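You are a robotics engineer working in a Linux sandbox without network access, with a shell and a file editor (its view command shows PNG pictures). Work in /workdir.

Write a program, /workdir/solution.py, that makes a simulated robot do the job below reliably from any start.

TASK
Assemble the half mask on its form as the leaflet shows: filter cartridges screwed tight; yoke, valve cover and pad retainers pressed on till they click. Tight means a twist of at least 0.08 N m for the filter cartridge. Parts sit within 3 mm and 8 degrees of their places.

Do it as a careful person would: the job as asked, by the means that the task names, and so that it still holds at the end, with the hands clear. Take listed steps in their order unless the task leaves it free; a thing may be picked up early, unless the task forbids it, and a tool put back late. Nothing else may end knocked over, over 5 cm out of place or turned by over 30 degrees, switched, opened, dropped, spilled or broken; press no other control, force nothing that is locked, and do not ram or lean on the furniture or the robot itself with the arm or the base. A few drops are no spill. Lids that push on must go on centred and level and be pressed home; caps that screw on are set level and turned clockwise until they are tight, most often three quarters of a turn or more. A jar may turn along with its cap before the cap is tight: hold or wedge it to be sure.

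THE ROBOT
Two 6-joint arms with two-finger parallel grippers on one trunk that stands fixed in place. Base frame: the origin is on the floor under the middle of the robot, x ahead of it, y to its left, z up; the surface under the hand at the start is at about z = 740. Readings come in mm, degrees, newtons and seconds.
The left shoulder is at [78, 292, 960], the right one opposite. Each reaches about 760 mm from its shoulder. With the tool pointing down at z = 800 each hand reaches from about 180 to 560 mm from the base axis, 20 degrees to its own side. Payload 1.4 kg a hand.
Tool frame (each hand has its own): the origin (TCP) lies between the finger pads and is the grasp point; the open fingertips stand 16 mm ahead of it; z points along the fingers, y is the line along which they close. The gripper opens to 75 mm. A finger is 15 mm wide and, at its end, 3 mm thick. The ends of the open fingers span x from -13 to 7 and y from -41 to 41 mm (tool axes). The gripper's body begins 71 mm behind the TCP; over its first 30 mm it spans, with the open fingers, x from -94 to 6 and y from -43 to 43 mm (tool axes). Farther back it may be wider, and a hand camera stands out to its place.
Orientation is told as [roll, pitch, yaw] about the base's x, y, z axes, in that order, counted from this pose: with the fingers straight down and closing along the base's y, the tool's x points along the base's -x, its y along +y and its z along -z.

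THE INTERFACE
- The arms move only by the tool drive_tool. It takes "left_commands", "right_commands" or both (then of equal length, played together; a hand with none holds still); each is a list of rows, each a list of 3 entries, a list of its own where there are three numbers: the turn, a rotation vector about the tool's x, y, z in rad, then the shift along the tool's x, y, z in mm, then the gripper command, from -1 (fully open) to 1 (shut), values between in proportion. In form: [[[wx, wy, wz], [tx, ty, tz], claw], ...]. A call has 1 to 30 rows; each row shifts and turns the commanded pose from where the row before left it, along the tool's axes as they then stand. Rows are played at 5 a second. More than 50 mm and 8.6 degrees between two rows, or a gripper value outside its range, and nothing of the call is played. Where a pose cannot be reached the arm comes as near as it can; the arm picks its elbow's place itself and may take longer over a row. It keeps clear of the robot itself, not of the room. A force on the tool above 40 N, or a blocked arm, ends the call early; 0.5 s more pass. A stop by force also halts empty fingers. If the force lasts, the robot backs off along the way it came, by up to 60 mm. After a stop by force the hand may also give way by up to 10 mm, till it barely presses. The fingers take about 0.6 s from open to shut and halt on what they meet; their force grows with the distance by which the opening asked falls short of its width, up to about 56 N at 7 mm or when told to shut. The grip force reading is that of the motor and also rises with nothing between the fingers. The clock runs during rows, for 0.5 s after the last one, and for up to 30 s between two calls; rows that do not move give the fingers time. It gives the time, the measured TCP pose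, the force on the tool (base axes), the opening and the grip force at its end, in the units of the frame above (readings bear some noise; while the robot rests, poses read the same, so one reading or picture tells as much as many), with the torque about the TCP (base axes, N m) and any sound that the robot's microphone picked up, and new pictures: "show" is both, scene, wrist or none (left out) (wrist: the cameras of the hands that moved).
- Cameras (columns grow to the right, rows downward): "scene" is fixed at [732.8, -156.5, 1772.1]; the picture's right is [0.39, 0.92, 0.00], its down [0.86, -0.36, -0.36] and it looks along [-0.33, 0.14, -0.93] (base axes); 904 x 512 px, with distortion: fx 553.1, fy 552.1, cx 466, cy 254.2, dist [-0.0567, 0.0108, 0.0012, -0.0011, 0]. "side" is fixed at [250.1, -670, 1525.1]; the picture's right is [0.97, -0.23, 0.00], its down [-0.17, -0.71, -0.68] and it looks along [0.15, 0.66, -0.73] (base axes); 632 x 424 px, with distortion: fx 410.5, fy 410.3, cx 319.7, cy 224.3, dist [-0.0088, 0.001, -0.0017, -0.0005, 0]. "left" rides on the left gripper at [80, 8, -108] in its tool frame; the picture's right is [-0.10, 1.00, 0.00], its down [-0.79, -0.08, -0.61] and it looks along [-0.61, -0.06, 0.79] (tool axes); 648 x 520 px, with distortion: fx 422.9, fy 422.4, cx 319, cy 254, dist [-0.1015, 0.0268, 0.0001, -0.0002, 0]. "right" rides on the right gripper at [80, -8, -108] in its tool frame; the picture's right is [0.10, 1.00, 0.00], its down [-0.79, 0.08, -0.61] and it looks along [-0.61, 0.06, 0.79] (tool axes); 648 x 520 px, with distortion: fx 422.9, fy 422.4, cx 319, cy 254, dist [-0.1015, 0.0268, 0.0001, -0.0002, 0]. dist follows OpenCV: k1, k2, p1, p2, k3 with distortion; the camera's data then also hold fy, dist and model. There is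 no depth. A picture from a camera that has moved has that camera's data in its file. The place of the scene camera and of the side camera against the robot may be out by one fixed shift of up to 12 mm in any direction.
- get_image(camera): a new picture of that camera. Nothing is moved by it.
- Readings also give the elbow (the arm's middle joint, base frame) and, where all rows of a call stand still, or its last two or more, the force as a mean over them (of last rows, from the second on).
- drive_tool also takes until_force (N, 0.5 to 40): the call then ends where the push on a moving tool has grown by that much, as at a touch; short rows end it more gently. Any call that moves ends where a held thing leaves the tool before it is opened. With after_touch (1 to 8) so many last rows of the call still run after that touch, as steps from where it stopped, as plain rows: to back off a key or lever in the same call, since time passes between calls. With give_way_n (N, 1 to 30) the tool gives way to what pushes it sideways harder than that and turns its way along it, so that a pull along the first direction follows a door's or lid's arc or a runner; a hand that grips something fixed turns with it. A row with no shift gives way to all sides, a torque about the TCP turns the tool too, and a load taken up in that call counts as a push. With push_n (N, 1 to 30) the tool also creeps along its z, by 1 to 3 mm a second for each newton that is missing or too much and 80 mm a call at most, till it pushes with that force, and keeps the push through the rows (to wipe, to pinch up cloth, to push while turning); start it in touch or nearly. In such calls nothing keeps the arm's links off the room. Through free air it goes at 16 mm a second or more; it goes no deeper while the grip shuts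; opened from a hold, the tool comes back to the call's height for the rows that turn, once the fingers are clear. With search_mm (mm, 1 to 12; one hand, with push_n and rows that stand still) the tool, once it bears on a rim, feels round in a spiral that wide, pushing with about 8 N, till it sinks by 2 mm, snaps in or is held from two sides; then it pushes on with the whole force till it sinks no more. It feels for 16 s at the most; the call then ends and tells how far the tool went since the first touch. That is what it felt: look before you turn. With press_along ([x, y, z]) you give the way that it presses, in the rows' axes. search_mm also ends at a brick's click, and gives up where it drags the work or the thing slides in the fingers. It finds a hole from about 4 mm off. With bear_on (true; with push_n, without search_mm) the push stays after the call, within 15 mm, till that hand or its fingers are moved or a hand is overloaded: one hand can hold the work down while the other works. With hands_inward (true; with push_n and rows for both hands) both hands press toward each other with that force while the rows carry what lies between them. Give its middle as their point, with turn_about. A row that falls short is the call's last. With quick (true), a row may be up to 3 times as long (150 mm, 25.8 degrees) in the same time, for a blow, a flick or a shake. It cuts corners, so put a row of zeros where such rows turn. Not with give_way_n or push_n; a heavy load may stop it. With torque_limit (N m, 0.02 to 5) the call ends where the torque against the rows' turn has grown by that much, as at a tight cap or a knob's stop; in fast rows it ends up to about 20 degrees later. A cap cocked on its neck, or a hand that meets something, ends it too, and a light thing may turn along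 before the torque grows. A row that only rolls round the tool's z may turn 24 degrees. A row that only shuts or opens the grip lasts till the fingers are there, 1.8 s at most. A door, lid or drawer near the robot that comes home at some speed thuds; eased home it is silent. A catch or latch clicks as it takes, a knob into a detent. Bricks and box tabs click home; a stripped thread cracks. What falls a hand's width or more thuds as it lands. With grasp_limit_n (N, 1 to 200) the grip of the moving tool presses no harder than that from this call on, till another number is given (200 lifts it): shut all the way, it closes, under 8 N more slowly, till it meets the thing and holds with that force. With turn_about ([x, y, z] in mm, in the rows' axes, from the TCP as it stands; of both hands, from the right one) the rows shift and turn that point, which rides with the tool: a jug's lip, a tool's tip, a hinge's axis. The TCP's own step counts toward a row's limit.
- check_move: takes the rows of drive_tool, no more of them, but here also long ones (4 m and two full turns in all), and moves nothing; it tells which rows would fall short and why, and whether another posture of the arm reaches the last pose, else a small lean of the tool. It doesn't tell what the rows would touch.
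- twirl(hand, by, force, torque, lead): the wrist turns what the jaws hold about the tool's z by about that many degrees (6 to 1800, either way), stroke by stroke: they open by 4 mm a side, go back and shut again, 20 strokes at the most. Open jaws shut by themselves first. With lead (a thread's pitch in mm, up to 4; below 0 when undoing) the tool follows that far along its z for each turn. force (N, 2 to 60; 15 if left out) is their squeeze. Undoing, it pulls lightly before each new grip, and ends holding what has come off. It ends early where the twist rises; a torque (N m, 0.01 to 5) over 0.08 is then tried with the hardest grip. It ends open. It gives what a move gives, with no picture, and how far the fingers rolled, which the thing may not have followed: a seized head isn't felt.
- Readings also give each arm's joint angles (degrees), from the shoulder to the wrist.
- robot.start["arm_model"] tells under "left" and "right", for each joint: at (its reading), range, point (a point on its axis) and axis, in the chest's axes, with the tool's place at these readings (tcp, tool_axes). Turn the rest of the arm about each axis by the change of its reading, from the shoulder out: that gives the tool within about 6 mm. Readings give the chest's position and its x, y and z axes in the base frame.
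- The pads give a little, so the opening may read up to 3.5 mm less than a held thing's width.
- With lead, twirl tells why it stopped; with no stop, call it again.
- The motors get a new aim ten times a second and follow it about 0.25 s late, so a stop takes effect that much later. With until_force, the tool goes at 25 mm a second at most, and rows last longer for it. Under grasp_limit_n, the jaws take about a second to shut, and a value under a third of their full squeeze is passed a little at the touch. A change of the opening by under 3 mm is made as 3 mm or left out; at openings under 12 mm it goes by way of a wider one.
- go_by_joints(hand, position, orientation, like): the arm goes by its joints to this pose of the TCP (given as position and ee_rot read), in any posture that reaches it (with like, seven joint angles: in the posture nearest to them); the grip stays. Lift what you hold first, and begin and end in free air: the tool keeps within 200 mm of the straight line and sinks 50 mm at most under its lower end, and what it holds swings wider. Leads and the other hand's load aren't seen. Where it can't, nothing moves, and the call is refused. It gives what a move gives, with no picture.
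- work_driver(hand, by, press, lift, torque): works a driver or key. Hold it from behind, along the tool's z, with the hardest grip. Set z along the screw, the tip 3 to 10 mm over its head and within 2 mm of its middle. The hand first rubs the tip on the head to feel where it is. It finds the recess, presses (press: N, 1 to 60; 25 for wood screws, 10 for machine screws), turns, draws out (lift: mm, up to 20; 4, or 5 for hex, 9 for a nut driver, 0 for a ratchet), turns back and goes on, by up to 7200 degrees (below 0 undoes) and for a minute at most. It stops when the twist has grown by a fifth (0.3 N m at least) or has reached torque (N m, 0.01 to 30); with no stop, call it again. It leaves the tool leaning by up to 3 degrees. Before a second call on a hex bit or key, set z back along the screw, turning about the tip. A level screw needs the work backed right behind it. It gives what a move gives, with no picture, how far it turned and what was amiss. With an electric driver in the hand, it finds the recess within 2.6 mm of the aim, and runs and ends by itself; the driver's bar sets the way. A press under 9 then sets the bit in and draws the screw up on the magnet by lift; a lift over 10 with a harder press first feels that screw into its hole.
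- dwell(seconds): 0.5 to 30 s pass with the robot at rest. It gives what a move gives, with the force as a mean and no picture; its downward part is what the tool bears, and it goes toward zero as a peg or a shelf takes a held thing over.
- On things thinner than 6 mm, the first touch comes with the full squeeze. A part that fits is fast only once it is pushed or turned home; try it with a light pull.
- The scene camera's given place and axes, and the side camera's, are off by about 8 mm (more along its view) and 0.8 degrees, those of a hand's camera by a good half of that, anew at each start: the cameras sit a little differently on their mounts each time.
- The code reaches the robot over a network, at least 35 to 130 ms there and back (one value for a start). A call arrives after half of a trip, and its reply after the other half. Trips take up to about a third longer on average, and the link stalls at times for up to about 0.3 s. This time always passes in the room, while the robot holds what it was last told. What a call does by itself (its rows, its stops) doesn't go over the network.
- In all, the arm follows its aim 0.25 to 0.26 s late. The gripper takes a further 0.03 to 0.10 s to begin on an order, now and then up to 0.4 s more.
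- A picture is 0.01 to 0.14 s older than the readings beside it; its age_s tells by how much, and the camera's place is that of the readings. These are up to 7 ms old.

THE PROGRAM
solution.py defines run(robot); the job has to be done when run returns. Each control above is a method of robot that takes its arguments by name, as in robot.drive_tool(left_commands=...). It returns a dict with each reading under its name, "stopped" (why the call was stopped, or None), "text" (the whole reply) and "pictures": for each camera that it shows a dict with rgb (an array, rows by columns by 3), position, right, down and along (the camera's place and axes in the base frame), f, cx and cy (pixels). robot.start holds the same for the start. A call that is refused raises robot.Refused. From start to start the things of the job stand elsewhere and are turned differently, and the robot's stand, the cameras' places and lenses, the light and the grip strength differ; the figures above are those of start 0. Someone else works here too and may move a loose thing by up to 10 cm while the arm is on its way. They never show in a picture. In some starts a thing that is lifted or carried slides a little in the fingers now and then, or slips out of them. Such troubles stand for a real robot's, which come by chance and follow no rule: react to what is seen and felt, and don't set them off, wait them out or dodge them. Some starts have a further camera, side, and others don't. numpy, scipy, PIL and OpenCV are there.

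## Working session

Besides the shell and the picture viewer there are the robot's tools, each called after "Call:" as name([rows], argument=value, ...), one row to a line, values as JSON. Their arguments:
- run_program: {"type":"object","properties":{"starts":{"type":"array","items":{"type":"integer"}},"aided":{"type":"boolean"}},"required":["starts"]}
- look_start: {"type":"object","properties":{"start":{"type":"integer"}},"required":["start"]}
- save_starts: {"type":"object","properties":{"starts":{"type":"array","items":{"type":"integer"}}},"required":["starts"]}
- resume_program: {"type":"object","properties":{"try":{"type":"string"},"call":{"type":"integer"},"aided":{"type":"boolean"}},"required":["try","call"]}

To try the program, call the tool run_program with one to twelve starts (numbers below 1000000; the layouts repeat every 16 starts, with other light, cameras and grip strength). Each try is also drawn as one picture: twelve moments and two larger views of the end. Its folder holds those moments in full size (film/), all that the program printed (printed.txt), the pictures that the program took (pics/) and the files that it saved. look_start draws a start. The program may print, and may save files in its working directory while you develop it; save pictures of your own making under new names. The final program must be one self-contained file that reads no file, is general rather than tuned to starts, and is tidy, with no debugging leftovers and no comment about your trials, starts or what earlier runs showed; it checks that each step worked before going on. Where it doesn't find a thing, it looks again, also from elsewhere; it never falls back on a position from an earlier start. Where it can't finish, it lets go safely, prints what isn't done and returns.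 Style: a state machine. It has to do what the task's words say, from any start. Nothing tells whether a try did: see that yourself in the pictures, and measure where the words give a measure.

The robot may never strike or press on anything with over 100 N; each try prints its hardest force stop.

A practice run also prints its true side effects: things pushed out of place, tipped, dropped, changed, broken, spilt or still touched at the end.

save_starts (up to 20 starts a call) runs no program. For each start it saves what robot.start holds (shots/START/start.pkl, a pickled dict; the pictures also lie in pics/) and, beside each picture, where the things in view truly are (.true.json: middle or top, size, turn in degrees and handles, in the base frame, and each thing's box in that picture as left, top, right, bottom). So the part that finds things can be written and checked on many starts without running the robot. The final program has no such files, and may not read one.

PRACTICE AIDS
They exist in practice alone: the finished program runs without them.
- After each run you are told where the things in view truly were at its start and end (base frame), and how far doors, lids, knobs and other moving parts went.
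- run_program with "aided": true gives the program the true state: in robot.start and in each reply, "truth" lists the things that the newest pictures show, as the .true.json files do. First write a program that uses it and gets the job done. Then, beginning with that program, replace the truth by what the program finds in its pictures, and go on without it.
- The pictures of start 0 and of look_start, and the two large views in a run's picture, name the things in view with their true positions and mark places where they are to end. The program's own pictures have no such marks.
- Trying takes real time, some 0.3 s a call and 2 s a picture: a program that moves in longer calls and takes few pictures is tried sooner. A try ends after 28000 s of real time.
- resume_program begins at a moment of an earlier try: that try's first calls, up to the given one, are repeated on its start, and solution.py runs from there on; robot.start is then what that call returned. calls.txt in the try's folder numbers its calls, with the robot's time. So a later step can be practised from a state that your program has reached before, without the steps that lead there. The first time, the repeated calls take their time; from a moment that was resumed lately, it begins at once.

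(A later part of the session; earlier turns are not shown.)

```bash
cd /workdir/dev; ls -la . src; wc -l src/*.py *.py; cat ../runs/011_start0/log.txt | head -120
```

```text
.:
total 272
drwxr-xr-x 3 agent agent   4096 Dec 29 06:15 .
drwxr-xr-x 8 agent agent   4096 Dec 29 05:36 ..
-rw-r--r-- 1 agent agent    968 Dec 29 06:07 P.json
-rw-r--r-- 1 agent agent    970 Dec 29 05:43 aik.py
-rw-r--r-- 1 agent agent   1194 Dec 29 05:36 base.py
-rwxr-xr-x 1 agent agent    197 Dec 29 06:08 build.sh
-rw-r--r-- 1 agent agent   3697 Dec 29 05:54 calib.py
-rw-r--r-- 1 agent agent   3066 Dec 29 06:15 dbg.py
-rw-r--r-- 1 agent agent   2723 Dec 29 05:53 dv.py
-rw-r--r-- 1 agent agent    803 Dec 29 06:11 dv2.py
-rw-r--r-- 1 agent agent   1105 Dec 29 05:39 e1.py
-rw-r--r-- 1 agent agent   1899 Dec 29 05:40 e2.py
-rw-r--r-- 1 agent agent   1801 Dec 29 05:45 e3.py
-rw-r--r-- 1 agent agent   1543 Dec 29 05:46 e4.py
-rw-r--r-- 1 agent agent   2709 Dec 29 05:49 e5.py
-rw-r--r-- 1 agent agent   5750 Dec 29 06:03 hand.pkl
-rw-r--r-- 1 agent agent   1504 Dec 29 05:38 kin.py
-rw-r--r-- 1 agent agent    748 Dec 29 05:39 mont.py
-rw-r--r-- 1 agent agent   1791 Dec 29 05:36 mot0.py
-rw-r--r-- 1 agent agent   3716 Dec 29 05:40 mot1.py
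-rw-r--r-- 1 agent agent 136235 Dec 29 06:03 sag.pkl
-rw-r--r-- 1 agent agent   7097 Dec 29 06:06 shapes_dev.py
drwxr-xr-x 2 agent agent   4096 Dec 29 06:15 src
-rw-r--r-- 1 agent agent    434 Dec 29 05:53 t1.py
-rw-r--r-- 1 agent agent    427 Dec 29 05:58 t2.py
-rw-r--r-- 1 agent agent    866 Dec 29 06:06 t3.py
-rw-r--r-- 1 agent agent   4505 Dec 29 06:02 t4.py
-rw-r--r-- 1 agent agent   1411 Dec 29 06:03 t5.py
-rw-r--r-- 1 agent agent   2845 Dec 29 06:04 t6.py
-rw-r--r-- 1 agent agent   2180 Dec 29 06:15 x0.py
-rw-r--r-- 1 agent agent   1140 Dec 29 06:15 x1.py

src:
total 76
drwxr-xr-x 2 agent agent  4096 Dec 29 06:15 .
drwxr-xr-x 3 agent agent  4096 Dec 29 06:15 ..
-rw-r--r-- 1 agent agent  1641 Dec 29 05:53 s10_math.py
-rw-r--r-- 1 agent agent  6607 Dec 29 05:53 s20_shape.py
-rw-r--r-- 1 agent agent  6595 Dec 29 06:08 s25_parts.py
-rw-r--r-- 1 agent agent 10236 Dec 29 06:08 s30_fit.py
-rw-r--r-- 1 agent agent  2740 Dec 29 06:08 s40_kinematics.py
-rw-r--r-- 1 agent agent  2599 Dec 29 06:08 s50_map.py
-rw-r--r-- 1 agent agent  5874 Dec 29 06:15 s55_things.py
-rw-r--r-- 1 agent agent  6326 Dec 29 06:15 s60_arm.py
-rw-r--r-- 1 agent agent  9165 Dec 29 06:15 s70_bench.py
    79 src/s10_math.py
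   129 src/s20_shape.py
   155 src/s25_parts.py
   180 src/s30_fit.py
    53 src/s40_kinematics.py
    57 src/s50_map.py
   108 src/s55_things.py
   145 src/s60_arm.py
   170 src/s70_bench.py
    23 aik.py
    23 base.py
    56 calib.py
    57 dbg.py
    40 dv.py
    13 dv2.py
    26 e1.py
    26 e2.py
    39 e3.py
    27 e4.py
    37 e5.py
    32 kin.py
    13 mont.py
    36 mot0.py
    70 mot1.py
   118 shapes_dev.py
    10 t1.py
     6 t2.py
    15 t3.py
    73 t4.py
    17 t5.py
    39 t6.py
    28 x0.py
    16 x1.py
  1916 total
  v000 see form OK score 0.91 n 295 surprise 1.7 sd [0.11 0.09 0.4 ] at [546.39 -14.57 739.64] 2.2 drift [-0.34 -0.02 -0.08]
  v000 see retainer OK score 0.93 n 308 surprise 1.0 sd [0.37 0.18 0.6 ] at [ 552.2  -182.2   739.64] 0.0 drift [-0.25 -0.31 -0.56]
  v000 see inlet valve OK score 0.95 n 69 surprise 1.3 sd [1.88 0.23 2.74] at [443.13 155.71 739.45] 0.0 drift [ 0.44 -0.38  0.52]
  v001 see form OK score 0.90 n 297 surprise 1.4 sd [0.12 0.1  0.43] at [550.5  -19.47 739.59] 0.1 drift [ 0.18 -0.9   0.11]
  v001 see retainer OK score 0.93 n 228 surprise 1.1 sd [0.7  0.16 1.19] at [ 549.03 -184.46  739.72] 0.0 drift [ 0.21 -1.07 -0.17]
  v001 see dust pad FAIL score 0.92 n 19 surprise 0.5 sd [2.23 1.   3.14] at [ 655.   -242.    739.69] 0.0 drift [ 0.21 -1.07 -0.17]
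  v001 see inlet valve OK score 0.96 n 69 surprise 0.8 sd [1.16 0.38 1.83] at [445.06 156.86 739.64] 0.0 drift [ 0.68 -0.55  0.29]
  v001 see outlet valve FAIL score 0.00 n 0 surprise 0.0 sd [8.04 7.86 5.93] at [601.   334.   739.67] 0.0 drift [ 0.68 -0.55  0.29]
  v002 see form OK score 0.87 n 288 surprise 0.7 sd [0.11 0.1  0.37] at [550.71 -20.81 739.47] -0.4 drift [ 0.19 -0.03  0.43]
  v002 see facepiece OK score 0.75 n 605 surprise 0.4 sd [0.21 0.34 1.05] at [588.14 152.34 739.53] -0.0 drift [ 0.14  0.06 -0.03]
  v002 see outlet valve FAIL score 0.00 n 0 surprise 0.0 sd [8.88 5.24 5.53] at [601.   334.   739.52] 0.0 drift [ 0.14  0.06 -0.03]
right eye [  80.14  -12.53 -105.78] offsets [  0.    -1.     0.    -0.2    0.     0.    -1.05  -0.64  -0.05   1.58  -1.27   3.11 739.52] [1.   1.2  1.3  1.8  1.6  2.2  0.36 0.54 0.87 0.58 0.18 0.64 2.31]
  v003 see form OK score 0.88 n 350 surprise 1.5 sd [0.1  0.09 0.39] at [553.21 -23.88 739.97] -0.7 drift [-0.31  0.12 -0.24]
  v003 see facepiece OK score 0.82 n 367 surprise 0.4 sd [0.42 0.17 0.71] at [590.89 149.46 740.07] -0.2 drift [-0.09  0.03 -0.15]
  v003 see dust pad OK score 0.93 n 108 surprise 0.9 sd [1.29 0.33 2.15] at [ 476.45 -240.82  740.  ] 0.0 drift [ 0.13  0.66 -0.37]
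  v003 see dust pad OK score 0.91 n 65 surprise 0.8 sd [0.82 1.27 4.01] at [ 653.3  -244.88  739.99] 0.0 drift [ 0.18  0.56 -0.16]
  v004 see form OK score 0.91 n 271 surprise 0.8 sd [0.14 0.12 0.53] at [553.57 -22.7  739.88] -0.5 drift [-0.29 -0.91  0.01]
  v004 see facepiece OK score 0.78 n 688 surprise 0.9 sd [0.22 0.13 0.26] at [590.51 151.32 739.91] -0.0 drift [-0.44 -1.08 -0.04]
  v004 see retainer OK score 0.88 n 312 surprise 1.0 sd [0.24 0.56 1.45] at [ 550.89 -185.6   739.9 ] 0.0 drift [-0.42 -0.48  0.3 ]
  v004 see cartridge OK score 0.89 n 171 surprise 0.2 sd [0.86 0.38 1.36] at [301.48  35.62 739.85] 0.0 drift [ 0.01 -0.03 -0.  ]
  v004 see cartridge OK score 0.89 n 283 surprise 0.6 sd [0.78 0.19 1.17] at [315.56 -79.59 739.73] 0.0 drift [0.11 0.04 0.16]
  v004 see inlet valve OK score 0.81 n 54 surprise 0.7 sd [0.2  0.65 1.2 ] at [447.35 155.65 739.7 ] 0.0 drift [-0.04  0.61 -0.03]
  v005 see form OK score 0.85 n 305 surprise 1.6 sd [0.11 0.1  0.32] at [553.58 -22.48 739.79] -0.4 drift [-0.22 -0.65  0.02]
  v005 see facepiece OK score 0.73 n 490 surprise 1.1 sd [0.45 0.16 0.69] at [589.95 151.25 740.09] 0.1 drift [ 0.48 -0.05 -0.23]
  v005 see retainer OK score 0.90 n 311 surprise 0.7 sd [0.49 0.11 0.95] at [ 550.92 -185.62  739.97] 0.0 drift [0.1  0.33 0.1 ]
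  v005 see dust pad OK score 0.89 n 90 surprise 0.2 sd [1.51 0.43 2.77] at [ 652.54 -245.09  739.94] 0.0 drift [0.2  0.11 0.13]
left eye [  92.92   13.19 -107.64] offsets [  0.02  -1.45   1.12  -0.91  -0.15   0.81  -1.34  -0.29  -0.74   1.92  -1.3    2.82 739.94] [0.2  0.42 0.68 0.47 0.13 0.4  0.21 0.46 0.75 0.52 0.16 0.43 2.1 ]
grip left 14.668410374346433 35.0 0.06537198885986197 [-2.41 40.58 77.42]
  v006 see facepiece OK score 0.79 n 578 surprise 2.0 sd [0.13 0.09 0.27] at [589.31 151.26 740.51] 0.4 drift [ 1.31 -0.99  2.07]
  v007 see facepiece OK score 0.72 n 607 surprise 1.8 sd [0.1  0.06 0.17] at [589.31 151.31 740.61] 0.4 drift [ 0.93 -1.09  1.97]
  v008 see facepiece OK score 0.68 n 581 surprise 1.8 sd [0.1  0.06 0.16] at [589.45 150.95 740.53] 0.4 drift [1.27 1.15 1.7 ]
  v009 see facepiece OK score 0.69 n 582 surprise 1.7 sd [0.1  0.06 0.17] at [589.56 150.66 740.49] 0.3 drift [1.22 1.16 1.6 ]
  v010 load facepiece OK score 0.70 n 547 surprise 1.1 sd [0.1  0.06 0.17] moved [ 1.02  0.09 -0.45] [-0.05  0.2   0.12] w 29.2
[([584.0, 154.0, 792.0], -90.0, 1, [757.0, 827.0])]
  v011 see form OK score 0.94 n 40 surprise 1.2 sd [0.2  0.31 1.07] at [554.01 -23.11 740.47] -0.2 drift [-0.2  -1.74  0.91]
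  v011 load facepiece OK score 0.67 n 546 surprise 0.2 sd [0.11 0.06 0.17] moved [-0.02  0.14 -0.03] [-0.07 -0.02  0.04] w 29.2
rel [-5.58 -0.69 65.08] [ 0.59  0.78 -0.47] [([550.0, -21.0, 838.0], -90.0, 1, [803.0, 872.0])] [-4.5, 2.8, -1.0]
  v012 see form OK score 0.98 n 40 surprise 1.3 sd [0.22 0.32 1.09] at [553.97 -22.87 740.54] -0.2 drift [-0.28 -2.18  0.42]
  v012 load facepiece OK score 0.69 n 546 surprise 0.1 sd [0.11 0.06 0.17] moved [ 0.02 -0.07  0.05] [ 0.03  0.03 -0.04] w 29.2
rel [-3.04  2.43 45.05] [0.62 0.88 0.21] [([551.0, -18.0, 818.0], -90.0, 1, [783.0, 852.0])] [-1.5, 0.2, -0.2]
  v013 see form OK score 0.98 n 38 surprise 1.0 sd [0.23 0.36 1.1 ] at [553.94 -22.73 740.6 ] -0.2 drift [-0.1  -1.42  0.16]
  v013 load facepiece OK score 0.69 n 546 surprise 0.0 sd [0.1  0.06 0.17] moved [ 0.01  0.03 -0.02] [-0.02  0.    0.  ] w 29.2
rel [-2.94  3.33 42.37] [0.53 0.93 0.19] [([551.0, -17.0, 815.0], -90.0, 1, [780.0, 850.0])] [2.5, -1.2, -0.9]
  v014 see form OK score 0.98 n 40 surprise 0.7 sd [0.25 0.31 1.09] at [553.89 -22.72 740.68] -0.2 drift [ 0.58 -0.01  0.58]
  v014 load facepiece OK score 0.69 n 547 surprise 0.1 sd [0.1  0.06 0.17] moved [-0.09  0.01  0.04] [-0.02 -0.1  -0.01] w 29.2
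rel [-2.02  2.15 28.1 ] [ 0.38  0.31 -0.09] [([552.0, -18.0, 801.0], -90.0, 0, [767.0, 835.0])] [0.3, 0.3, 0.2]
  v015 see form OK score 0.98 n 43 surprise 0.7 sd [0.26 0.31 1.09] at [553.85 -22.74 740.76] -0.2 drift [0.58 0.37 0.37]
  v015 load facepiece OK score 0.69 n 547 surprise 0.3 sd [0.11 0.06 0.17] moved [-0.18 -0.07  0.17] [ 0.04 -0.16 -0.02] w 29.2
rel [-0.58  0.92 13.66] [-0.03 -0.15 -0.08] [([553.0, -20.0, 786.0], -90.0, 0, [752.0, 821.0])] [2.1, -0.9, -0.3]
  v016 see form OK score 0.98 n 43 surprise 0.7 sd [0.26 0.31 1.09] at [553.82 -22.73 740.85] -0.2 drift [0.48 0.1  0.31]
  v016 load facepiece OK score 0.69 n 547 surprise 0.0 sd [0.11 0.06 0.17] moved [-0.01  0.01  0.01] [-0.01 -0.01  0.01] w 29.2
rel [-0.8   0.47 13.2 ] [ 0.   -0.07 -0.09] [([553.0, -20.0, 786.0], -90.0, 0, [752.0, 820.0])] [3.3, -1.5, 0.5]
  v017 see form OK score 0.98 n 43 surprise 0.6 sd [0.26 0.31 1.09] at [553.78 -22.74 740.91] -0.2 drift [0.56 0.26 0.44]
  v017 load facepiece OK score 0.68 n 548 surprise 0.1 sd [0.11 0.06 0.17] moved [-0.01  0.06 -0.  ] [-0.03 -0.03  0.02] w 29.2
rel [-0.58  0.29 11.21] [0.11 0.08 0.  ] [([553.0, -20.0, 784.0], -90.0, 0, [750.0, 818.0])] [-2.1, 2.0, 0.1]
  v018 see form OK score 0.98 n 43 surprise 0.6 sd [0.26 0.31 1.09] at [553.76 -22.7  740.98] -0.2 drift [ 0.11 -0.79  0.39]
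  v018 load facepiece OK score 0.68 n 546 surprise 0.6 sd [0.11 0.06 0.17] moved [ 0.41 -0.02 -0.3 ] [-0.02  0.45 -0.06] w 29.2
rel [-0.61  0.04 10.52] [0.1  0.43 0.01] [([554.0, -20.0, 784.0], -90.0, 0, [750.0, 817.0])] [-2.9, 1.4, 0.6]
  v019 see form OK score 0.96 n 38 surprise 0.7 sd [0.25 0.29 1.09] at [553.74 -22.65 740.99] -0.2 drift [-0.06 -1.01  0.08]
  v019 see facepiece OK score 0.75 n 631 surprise 1.1 sd [0.1  0.06 0.18] at [553.58 -22.47 752.17] -0.1 drift [ 0.23 -0.3   0.31]
[([554.0, -20.0, 783.0], -90.0, 0, [750.0, 817.0])] [553.82 -22.88 740.95] -0.18401776917275964
```

```bash
cd /workdir/dev; cat src/s10_math.py src/s20_shape.py src/s25_parts.py
```

```text
import itertools

import cv2
import numpy as np
from scipy import ndimage
from scipy.spatial.transform import Rotation

# ---------------------------------------------------------------- rigid poses (4 x 4, mm)

X, Y, Z = np.eye(3)
DOWN = np.diag([-1.0, 1.0, -1.0])
DEG = np.pi / 180


def unit(v):
    return v / (np.linalg.norm(v, axis=-1, keepdims=True) + 1e-12)


def rot(vector):
    return cv2.Rodrigues(np.array(vector, float))[0]


def rotvec(matrix):
    return Rotation.from_matrix(matrix[:3, :3]).as_rotvec()


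def pose(at=(0, 0, 0), turn=np.eye(3)):
    T = np.eye(4)
    T[:3, :3], T[:3, 3] = turn, at
    return T


def upright(at, yaw=0.0):
    return pose(at, rot(Z * yaw * DEG))


def inv(T):
    return pose(-T[:3, :3].T @ T[:3, 3], T[:3, :3].T)


def apply(T, points):
    return np.asarray(points, float) @ T[:3, :3].T + T[:3, 3]


def moved(T, shift):
    return pose(T[:3, 3] + shift, T[:3, :3])


def turned(T, vector, about):
    R = rot(vector)
    return pose(about + R @ (T[:3, 3] - about), R @ T[:3, :3])


def yaw_of(T):
    return np.arctan2(T[1, 0] - T[0, 1], T[0, 0] + T[1, 1]) / DEG


def lean_of(T):
    return np.arccos(np.clip(T[2, 2], -1, 1)) / DEG


def wrap(angle, period=360.0):
    return (angle + period / 2) % period - period / 2


def skew(v):
    return np.array([[0, -v[2], v[1]], [v[2], 0, -v[0]], [-v[1], v[0], 0]])


def nearest_rotation(matrix):
    u, _, vt = np.linalg.svd(matrix)
    return u @ vt


def swing(a, b):
    """Rotation vector of the shortest turn from direction a to direction b."""
    axis = np.cross(a, b)
    return unit(axis) * np.arctan2(np.linalg.norm(axis), a @ b)


# ---------------------------------------------------------------- edge models

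# How the colour changes on leaving a material across its outline (weights on R, G, B).
HUES = {
    "any": (0, 0, 0),
    "dark": (0.33, 0.33, 0.33),
    "light": (-0.33, -0.33, -0.33),
    "yellow": (-0.4, -0.3, 0.9),
    "orange": (-0.9, 0.3, 0.5),
    "blue": (1.1, 0.0, -0.9),
    "teal": (1.3, -0.3, -0.9),
    "magenta": (-0.5, 1.1, -0.3),
    "wood": (-0.9, 0.1, 0.7),
    "grey": (-1.0, 2.0, -1.0),
}
HUE_NAMES = list(HUES)
HUE_WEIGHTS = np.array(list(HUES.values()), np.float32)


class Shape:
    """A rigid body as sharp edges, curved surfaces (for outlines) and solids (for hiding)."""

    def __init__(self):
        self.edges, self.surfaces, self.solids = [], [], []

    def edge(self, points, tangents, face_a, face_b, hue, out=None, weight=1.0, tag=""):
        """An edge between two faces; with `out` its hue holds even where both faces show."""
        painted = out is not None
        columns = [points, tangents, face_a, face_b, out if painted else np.add(face_a, face_b)]
        columns = [np.broadcast_to(np.asarray(c, float), np.shape(points)) for c in columns]
        self.edges.append((np.stack(columns, 1), HUE_NAMES.index(hue), painted, weight, tag))

    def ring(self, radius, z, face_a, face_b, hue, at=(0, 0), out=None, weight=1.0, tag=""):
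        """A level circle; its faces and `out` are given as (radial, upward) directions."""
        angle = np.linspace(0, 2 * np.pi, max(12, int(radius * 3.2)), endpoint=False)
        radial = np.c_[np.cos(angle), np.sin(angle), 0 * angle]
        a, b, out = [d and unit(radial * d[0] + Z * d[1]) for d in (face_a, face_b, out)]
        self.edge(radial * radius + (*at, z), np.cross(Z, radial), a, b, hue, out, weight, tag)

    def line(self, start, end, face_a, face_b, hue, out=None, weight=1.0, tag="", step=1.8):
        start, end = np.array(start, float), np.array(end, float)
        n = max(2, int(np.linalg.norm(end - start) / step))
        points = start + (end - start) * (np.arange(n)[:, None] + 0.75) / (n + 0.5)
        self.edge(points, unit(end - start), face_a, face_b, hue, out, weight, tag)

    def surface(self, grid, hue, weight=1.0, tag=""):
        """A smooth surface as closed rings, from the bottom up, each anticlockwise."""
        around = np.roll(grid, -1, 1) - np.roll(grid, 1, 1)
        normals = unit(np.cross(around, np.gradient(grid, axis=0)))
        self.surfaces.append((grid, normals, HUE_NAMES.index(hue), weight, tag))

    def wall(self, radius, z0, z1, hue, at=(0, 0), weight=1.0, tag=""):
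        angle = np.linspace(0, 2 * np.pi, 72, endpoint=False)
        heights = np.linspace(z0 + 0.6, z1 - 0.6, max(2, int((z1 - z0) / 1.6)))
        x, y = at[0] + radius * np.cos(angle), at[1] + radius * np.sin(angle)
        self.surface(np.array([np.c_[x, y, 0 * x + z] for z in heights]), hue, weight, tag)

    def tube(self, outer, z0, z1, at=(0, 0), inner=0.0):
        def inside(p):
            r = np.hypot(p[..., 0] - at[0], p[..., 1] - at[1])
            return (r < outer - 0.25) & (r >= inner + 0.25 * (inner > 0)) & (p[..., 2] > z0 + 0.25) & (p[..., 2] < z1 - 0.25)
        self.solids.append(inside)

    def block(self, low, high):
        low, high = np.add(low, 0.25), np.add(high, -0.25)
        self.solids.append(lambda p: ((p > low) & (p < high)).all(-1))

    def box(self, low, high, hue, weight=1.0, tag="", step=1.8, solid=True):
        ends = np.array([low, high], float)
        for k in range(3):
            i, j = (k + 1) % 3, (k + 2) % 3
            for a, b in itertools.product((0, 1), repeat=2):
                line = ends.copy()
                line[:, i], line[:, j] = ends[a, i], ends[b, j]
                faces = np.eye(3)[i] * (2 * a - 1), np.eye(3)[j] * (2 * b - 1)
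                self.line(*line, *faces, hue, weight=weight, tag=f"{tag}{k}{a}{b}", step=step)
        if solid:
            self.block(low, high)

    def add(self, other, T=np.eye(4), edges=True):
        """Take in another shape that stands at T; without `edges` it only hides things."""
        back, R = inv(T), T[:3, :3]
        self.solids += [lambda p, f=f: f(apply(back, p)) for f in other.solids]
        if edges:
            for data, *rest in other.edges:
                data = data @ R.T
                data[:, 0] += T[:3, 3]
                self.edges.append((data, *rest))
            self.surfaces += [(apply(T, grid), normals @ R.T, *rest) for grid, normals, *rest in other.surfaces]
        return self

    def hides(self, points, eye, reach=np.geomspace(0.7, 130, 44)):
        """Which of the points this shape hides from the eye."""
        samples = points[:, None] + unit(eye - points)[:, None] * reach[:, None]
        hidden = np.zeros(len(points), bool)
        for inside in self.solids:
            hidden[~hidden] = inside(samples[~hidden]).any(1)
        return hidden

    def seen_from(self, eye):
        """Visible edge points: places, outward normals across the view, hues, weights, tags."""
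        found = []
        for data, hue, painted, weight, tag in self.edges:
            point, tangent, face_a, face_b, out = data.transpose(1, 0, 2)
            view = unit(eye - point)
            a, b = (face_a * view).sum(1), (face_b * view).sum(1)
            normal = np.cross(tangent, view)
            keep = (np.maximum(a, b) > 0.03) & (np.linalg.norm(normal, axis=1) > 0.15)
            normal = unit(normal) * np.sign((normal * out).sum(1))[:, None]
            outline = painted | (np.minimum(a, b) < 0)
            weights = weight * np.where(outline, 1.0, 0.5 * (np.minimum(a, b) > 0.15))
            keep &= weights > 0
            found.append((point[keep], normal[keep], (hue * outline)[keep], weights[keep], np.full(keep.sum(), tag)))
        for grid, normals, hue, weight, tag in self.surfaces:
            facing = (normals * (eye - grid)).sum(-1)
            for axis in (0, 1):
                after = np.roll(facing, -1, axis)
                crossing = facing * after < 0
                if axis == 0:
                    crossing[-1] = False
                share = (facing[crossing] / (facing - after)[crossing])[:, None]
                point, normal = [v[crossing] * (1 - share) + np.roll(v, -1, axis)[crossing] * share for v in (grid, normals)]
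                n = len(point)
                found.append((point, unit(normal), np.full(n, hue), np.full(n, weight), np.full(n, tag)))
        columns = [np.concatenate(c) for c in zip(*found)]
        shown = ~self.hides(columns[0], eye)
        return [c[shown] for c in columns]



# ---------------------------------------------------------------- the parts (origin under the middle, mm)

PORTS = {"left": (2.0, 40.0), "right": (2.0, -40.0), "chin": (-40.0, 0.0)}
LUG = (41.0, 0.0)
PLATE = np.array([95.0, 85.0, 10.0])


def egg(length, width):
    t = np.linspace(0, 2 * np.pi, 96, endpoint=False)
    return np.c_[length * np.cos(t), width * np.sin(t) * (1 - 0.258 * np.cos(t))]


def loft(shape, base, scales, heights):
    """Adds a solid whose sections are scaled copies of `base`, and gives its rings."""
    angles, radii = np.arctan2(base[:, 1], base[:, 0]), np.hypot(*base.T)

    def inside(p):
        limit = np.interp(np.arctan2(p[..., 1], p[..., 0]), angles, radii, period=2 * np.pi)
        return np.hypot(p[..., 0], p[..., 1]) < limit * np.interp(p[..., 2] + 0.5, heights, scales, left=0, right=0) - 0.6

    shape.solids.append(inside)
    return np.array([np.c_[base * k, np.full(len(base), z)] for k, z in zip(scales, heights)])


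def dome(shape, base, foot, height, squareness):
    t = np.linspace(0, 1.45, 16)
    return loft(shape, base, np.cos(t) ** squareness[0], foot + height * np.sin(t) ** squareness[1])


def seam(shape, ring, hue, out):
    tangents = unit(np.roll(ring, -1, 0) - np.roll(ring, 1, 0))
    face = unit(np.cross(tangents, Z) + 0.12 * Z)
    shape.edge(ring, tangents, face, face, hue, out)


def facepiece_shape():
    shape, base, u = Shape(), egg(67.2, 57.16), np.linspace(0, 1, 14)
    skirt = loft(shape, base, 1 - 0.111 * u + 0.11 * u * (1 - u), 41.1 * u)
    shape.surface(skirt[1:], "teal")
    seam(shape, skirt[-1], "teal", Z)
    shape.surface(dome(shape, 0.889 * base, 41.1, 14.3, (0.3, 1.15)), "any", weight=0.4)
    for at in PORTS.values():
        shape.tube(19, 30, 58.6, at)
        shape.tube(15, 40, 62.8, at)
        shape.tube(15, 40, 66.6, at, inner=11.25)
        shape.ring(9.48, 62.8, (0, 1), (0, 1), "dark", at, out=(1, 0))
        shape.ring(11.25, 67, (0, 1), (-1, 0), "dark", at, out=(1, 0))
        shape.ring(14.86, 66.5, (0, 1), (1, 0), "any", at)
        shape.ring(18.98, 58.6, (0, 1), (1, 0), "any", at)
        shape.wall(15.36, 62, 66, "any", at)
        shape.wall(18.98, 46, 58.6, "any", at)
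        for (along, across), end, side in itertools.product(((X, Y), (Y, X)), (-1, 1), (-1, 1)):
            middle = np.array([*at, 63.0]) + across * side * 1.24
            shape.line(middle + along * end * 2.3, middle + along * end * 9, Z, Z, "dark", out=-across * side)
    shape.box((LUG[0] - 3.26, -7.73, 45), (LUG[0] + 3.26, 7.73, 62.1), "any", weight=1.5)
    return shape


def form_shape():
    shape = Shape()
    shape.box((-94.8, -85, 0.6), (94.8, 85, PLATE[2]), "dark", step=4)
    rings = dome(shape, egg(61.8, 51.4) + (0.6, 0), PLATE[2], 35.5, (0.39, 0.73))
    shape.surface(rings, "wood")
    seam(shape, rings[0], "wood", -Z)
    return shape


def valve_shape(hue):
    shape = Shape()
    shape.tube(10.5, 0, 0.9)
    shape.tube(4.4, 0, 15.2)
    shape.ring(10.5, 0, (1, 0), (0, -1), hue)
    shape.ring(10.5, 0.9, (1, 0), (0, 1), hue)
    shape.wall(4.5, 3, 14.6, "any")
    shape.ring(4.2, 15.2, (1, 0), (0, 1), "any")
    return shape


def can_shape(radius, height, bevel, hue, rings=()):
    shape = Shape()
    shape.tube(radius, 0, height - bevel)
    shape.wall(radius, 0, height - 2 * bevel, hue)
    shape.ring(radius, 0, (1, 0), (0, -1), hue)
    shape.ring(radius - bevel, height - bevel, (1, 0), (0, 1), hue)
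    for inner in rings:
        shape.ring(inner, height, (0, 1), (0, 1), "any", out=(1, 0), weight=0.5)
    return shape


def cartridge_shape():
    shape = Shape()
    shape.tube(18, 0, 11)
    shape.tube(26.2, 10.3, 32)
    shape.tube(28.5, 25, 30)
    shape.tube(26.2, 10.3, 35.7, inner=23)
    shape.ring(20.95, 32, (0, 1), (0, 1), "dark", out=(1, 0))
    shape.ring(23, 36, (0, 1), (-1, 0), "dark", out=(1, 0))
    shape.ring(26.1, 35.6, (0, 1), (1, 0), "any")
    shape.ring(28.9, 30.7, (0, 1), (1, 0), "grey", weight=0.4)
    shape.ring(26.2, 12.4, (1, 0), (1, 0), "magenta", out=(0, -1))
    shape.ring(26.2, 23.2, (1, 0), (1, 0), "magenta", out=(0, 1))
    shape.wall(26.25, 12.4, 23.2, "magenta")
    shape.ring(26.5, 10.3, (1, 0), (0, -1), "any", weight=0.5)
    shape.ring(18, 0, (1, 0), (0, -1), "any", weight=0.4)
    return shape


def yoke_shape():
    shape = Shape()
    for middle, half, hole, foot in ((0, (12.1, 7.33), (8.4, 3.76), 0), (-41, (5, 9.92), (1.94, 6.95), 2.3), (41, (5, 9.92), (1.94, 6.95), 2.3)):
        low, high = (middle - half[0], -half[1], foot), (middle + half[0], half[1], 12.05)
        shape.box(low, high, "dark")
        corners = [np.array([middle + i * hole[0], j * hole[1], 12.05]) for i, j in ((-1, -1), (1, -1), (1, 1), (-1, 1))]
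        for a, b in zip(corners, corners[1:] + corners[:1]):
            inward = np.cross(Z, unit(b - a))
            shape.line(a, b, Z, inward, "light", out=inward, weight=0.7)
    for end, side, (z, face) in itertools.product((-1, 1), (-1, 1), ((2.7, -Z), (12.0, Z))):
        shape.line((12.1 * end, 5.74 * side, z), (36 * end, 5.74 * side, z), side * Y, face, "dark")
    shape.block((-37, -5.74, 2.7), (37, 5.74, 12))
    return shape


# ---------------------------------------------------------------- the hand (tool frame, mm)

SIDE = {"left": 1.0, "right": -1.0}
TIP = np.array([7.0, 0.0, 16.0])


def camera_mount(hand):
    s = SIDE[hand]
    axes = [[-0.0976 * s, 0.9952, 0], [-0.7869, -0.0772 * s, -0.6123], [-0.6093, -0.06 * s, 0.7906]]
    return pose((79.95, 7.9 * s, -107.4), nearest_rotation(np.transpose(axes)))


def finger_corners(width, side):
    """A finger's corners: outer edge from the base to the tip, then the pad's far edge back to the base."""
    corners = np.array([[7, 24.1, -60], [7.08, 24.08, -51], [7, 7.39, -10.66], [7, 2.69, 16],
                        [7, -0.2, 16], [-6.4, -0.14, 16], [-62.15, 2.26, -50], [-70, 3, -60], [7, 2.7, -60]])
    corners[:, 1] = side * (width / 2 + corners[:, 1])
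    return corners


def fingers_shape(hand, width):
    """The outline of the open fingers, by which a hand's camera finds its own place."""
    shape = Shape()
    for side in (-1, 1):
        c = finger_corners(width, side)
        for a, b, share, out in ((2, 1, 0.8, Y), (3, 2, 1, Y), (4, 5, 1, -Y), (5, 6, 0.6, -Y)):
            shape.line(c[a], c[a] + share * (c[b] - c[a]), X, X, "dark", out=out * side, step=1.2)
        shape.line(c[3], c[4], X, X, "dark", out=Z)
    carrier = [(6.5, SIDE[hand] * (width / 2 - inward), -62.08) for inward in (33, 20)]
    shape.line(*carrier, X, X, "dark", out=Z, step=1.2)
    return shape
```

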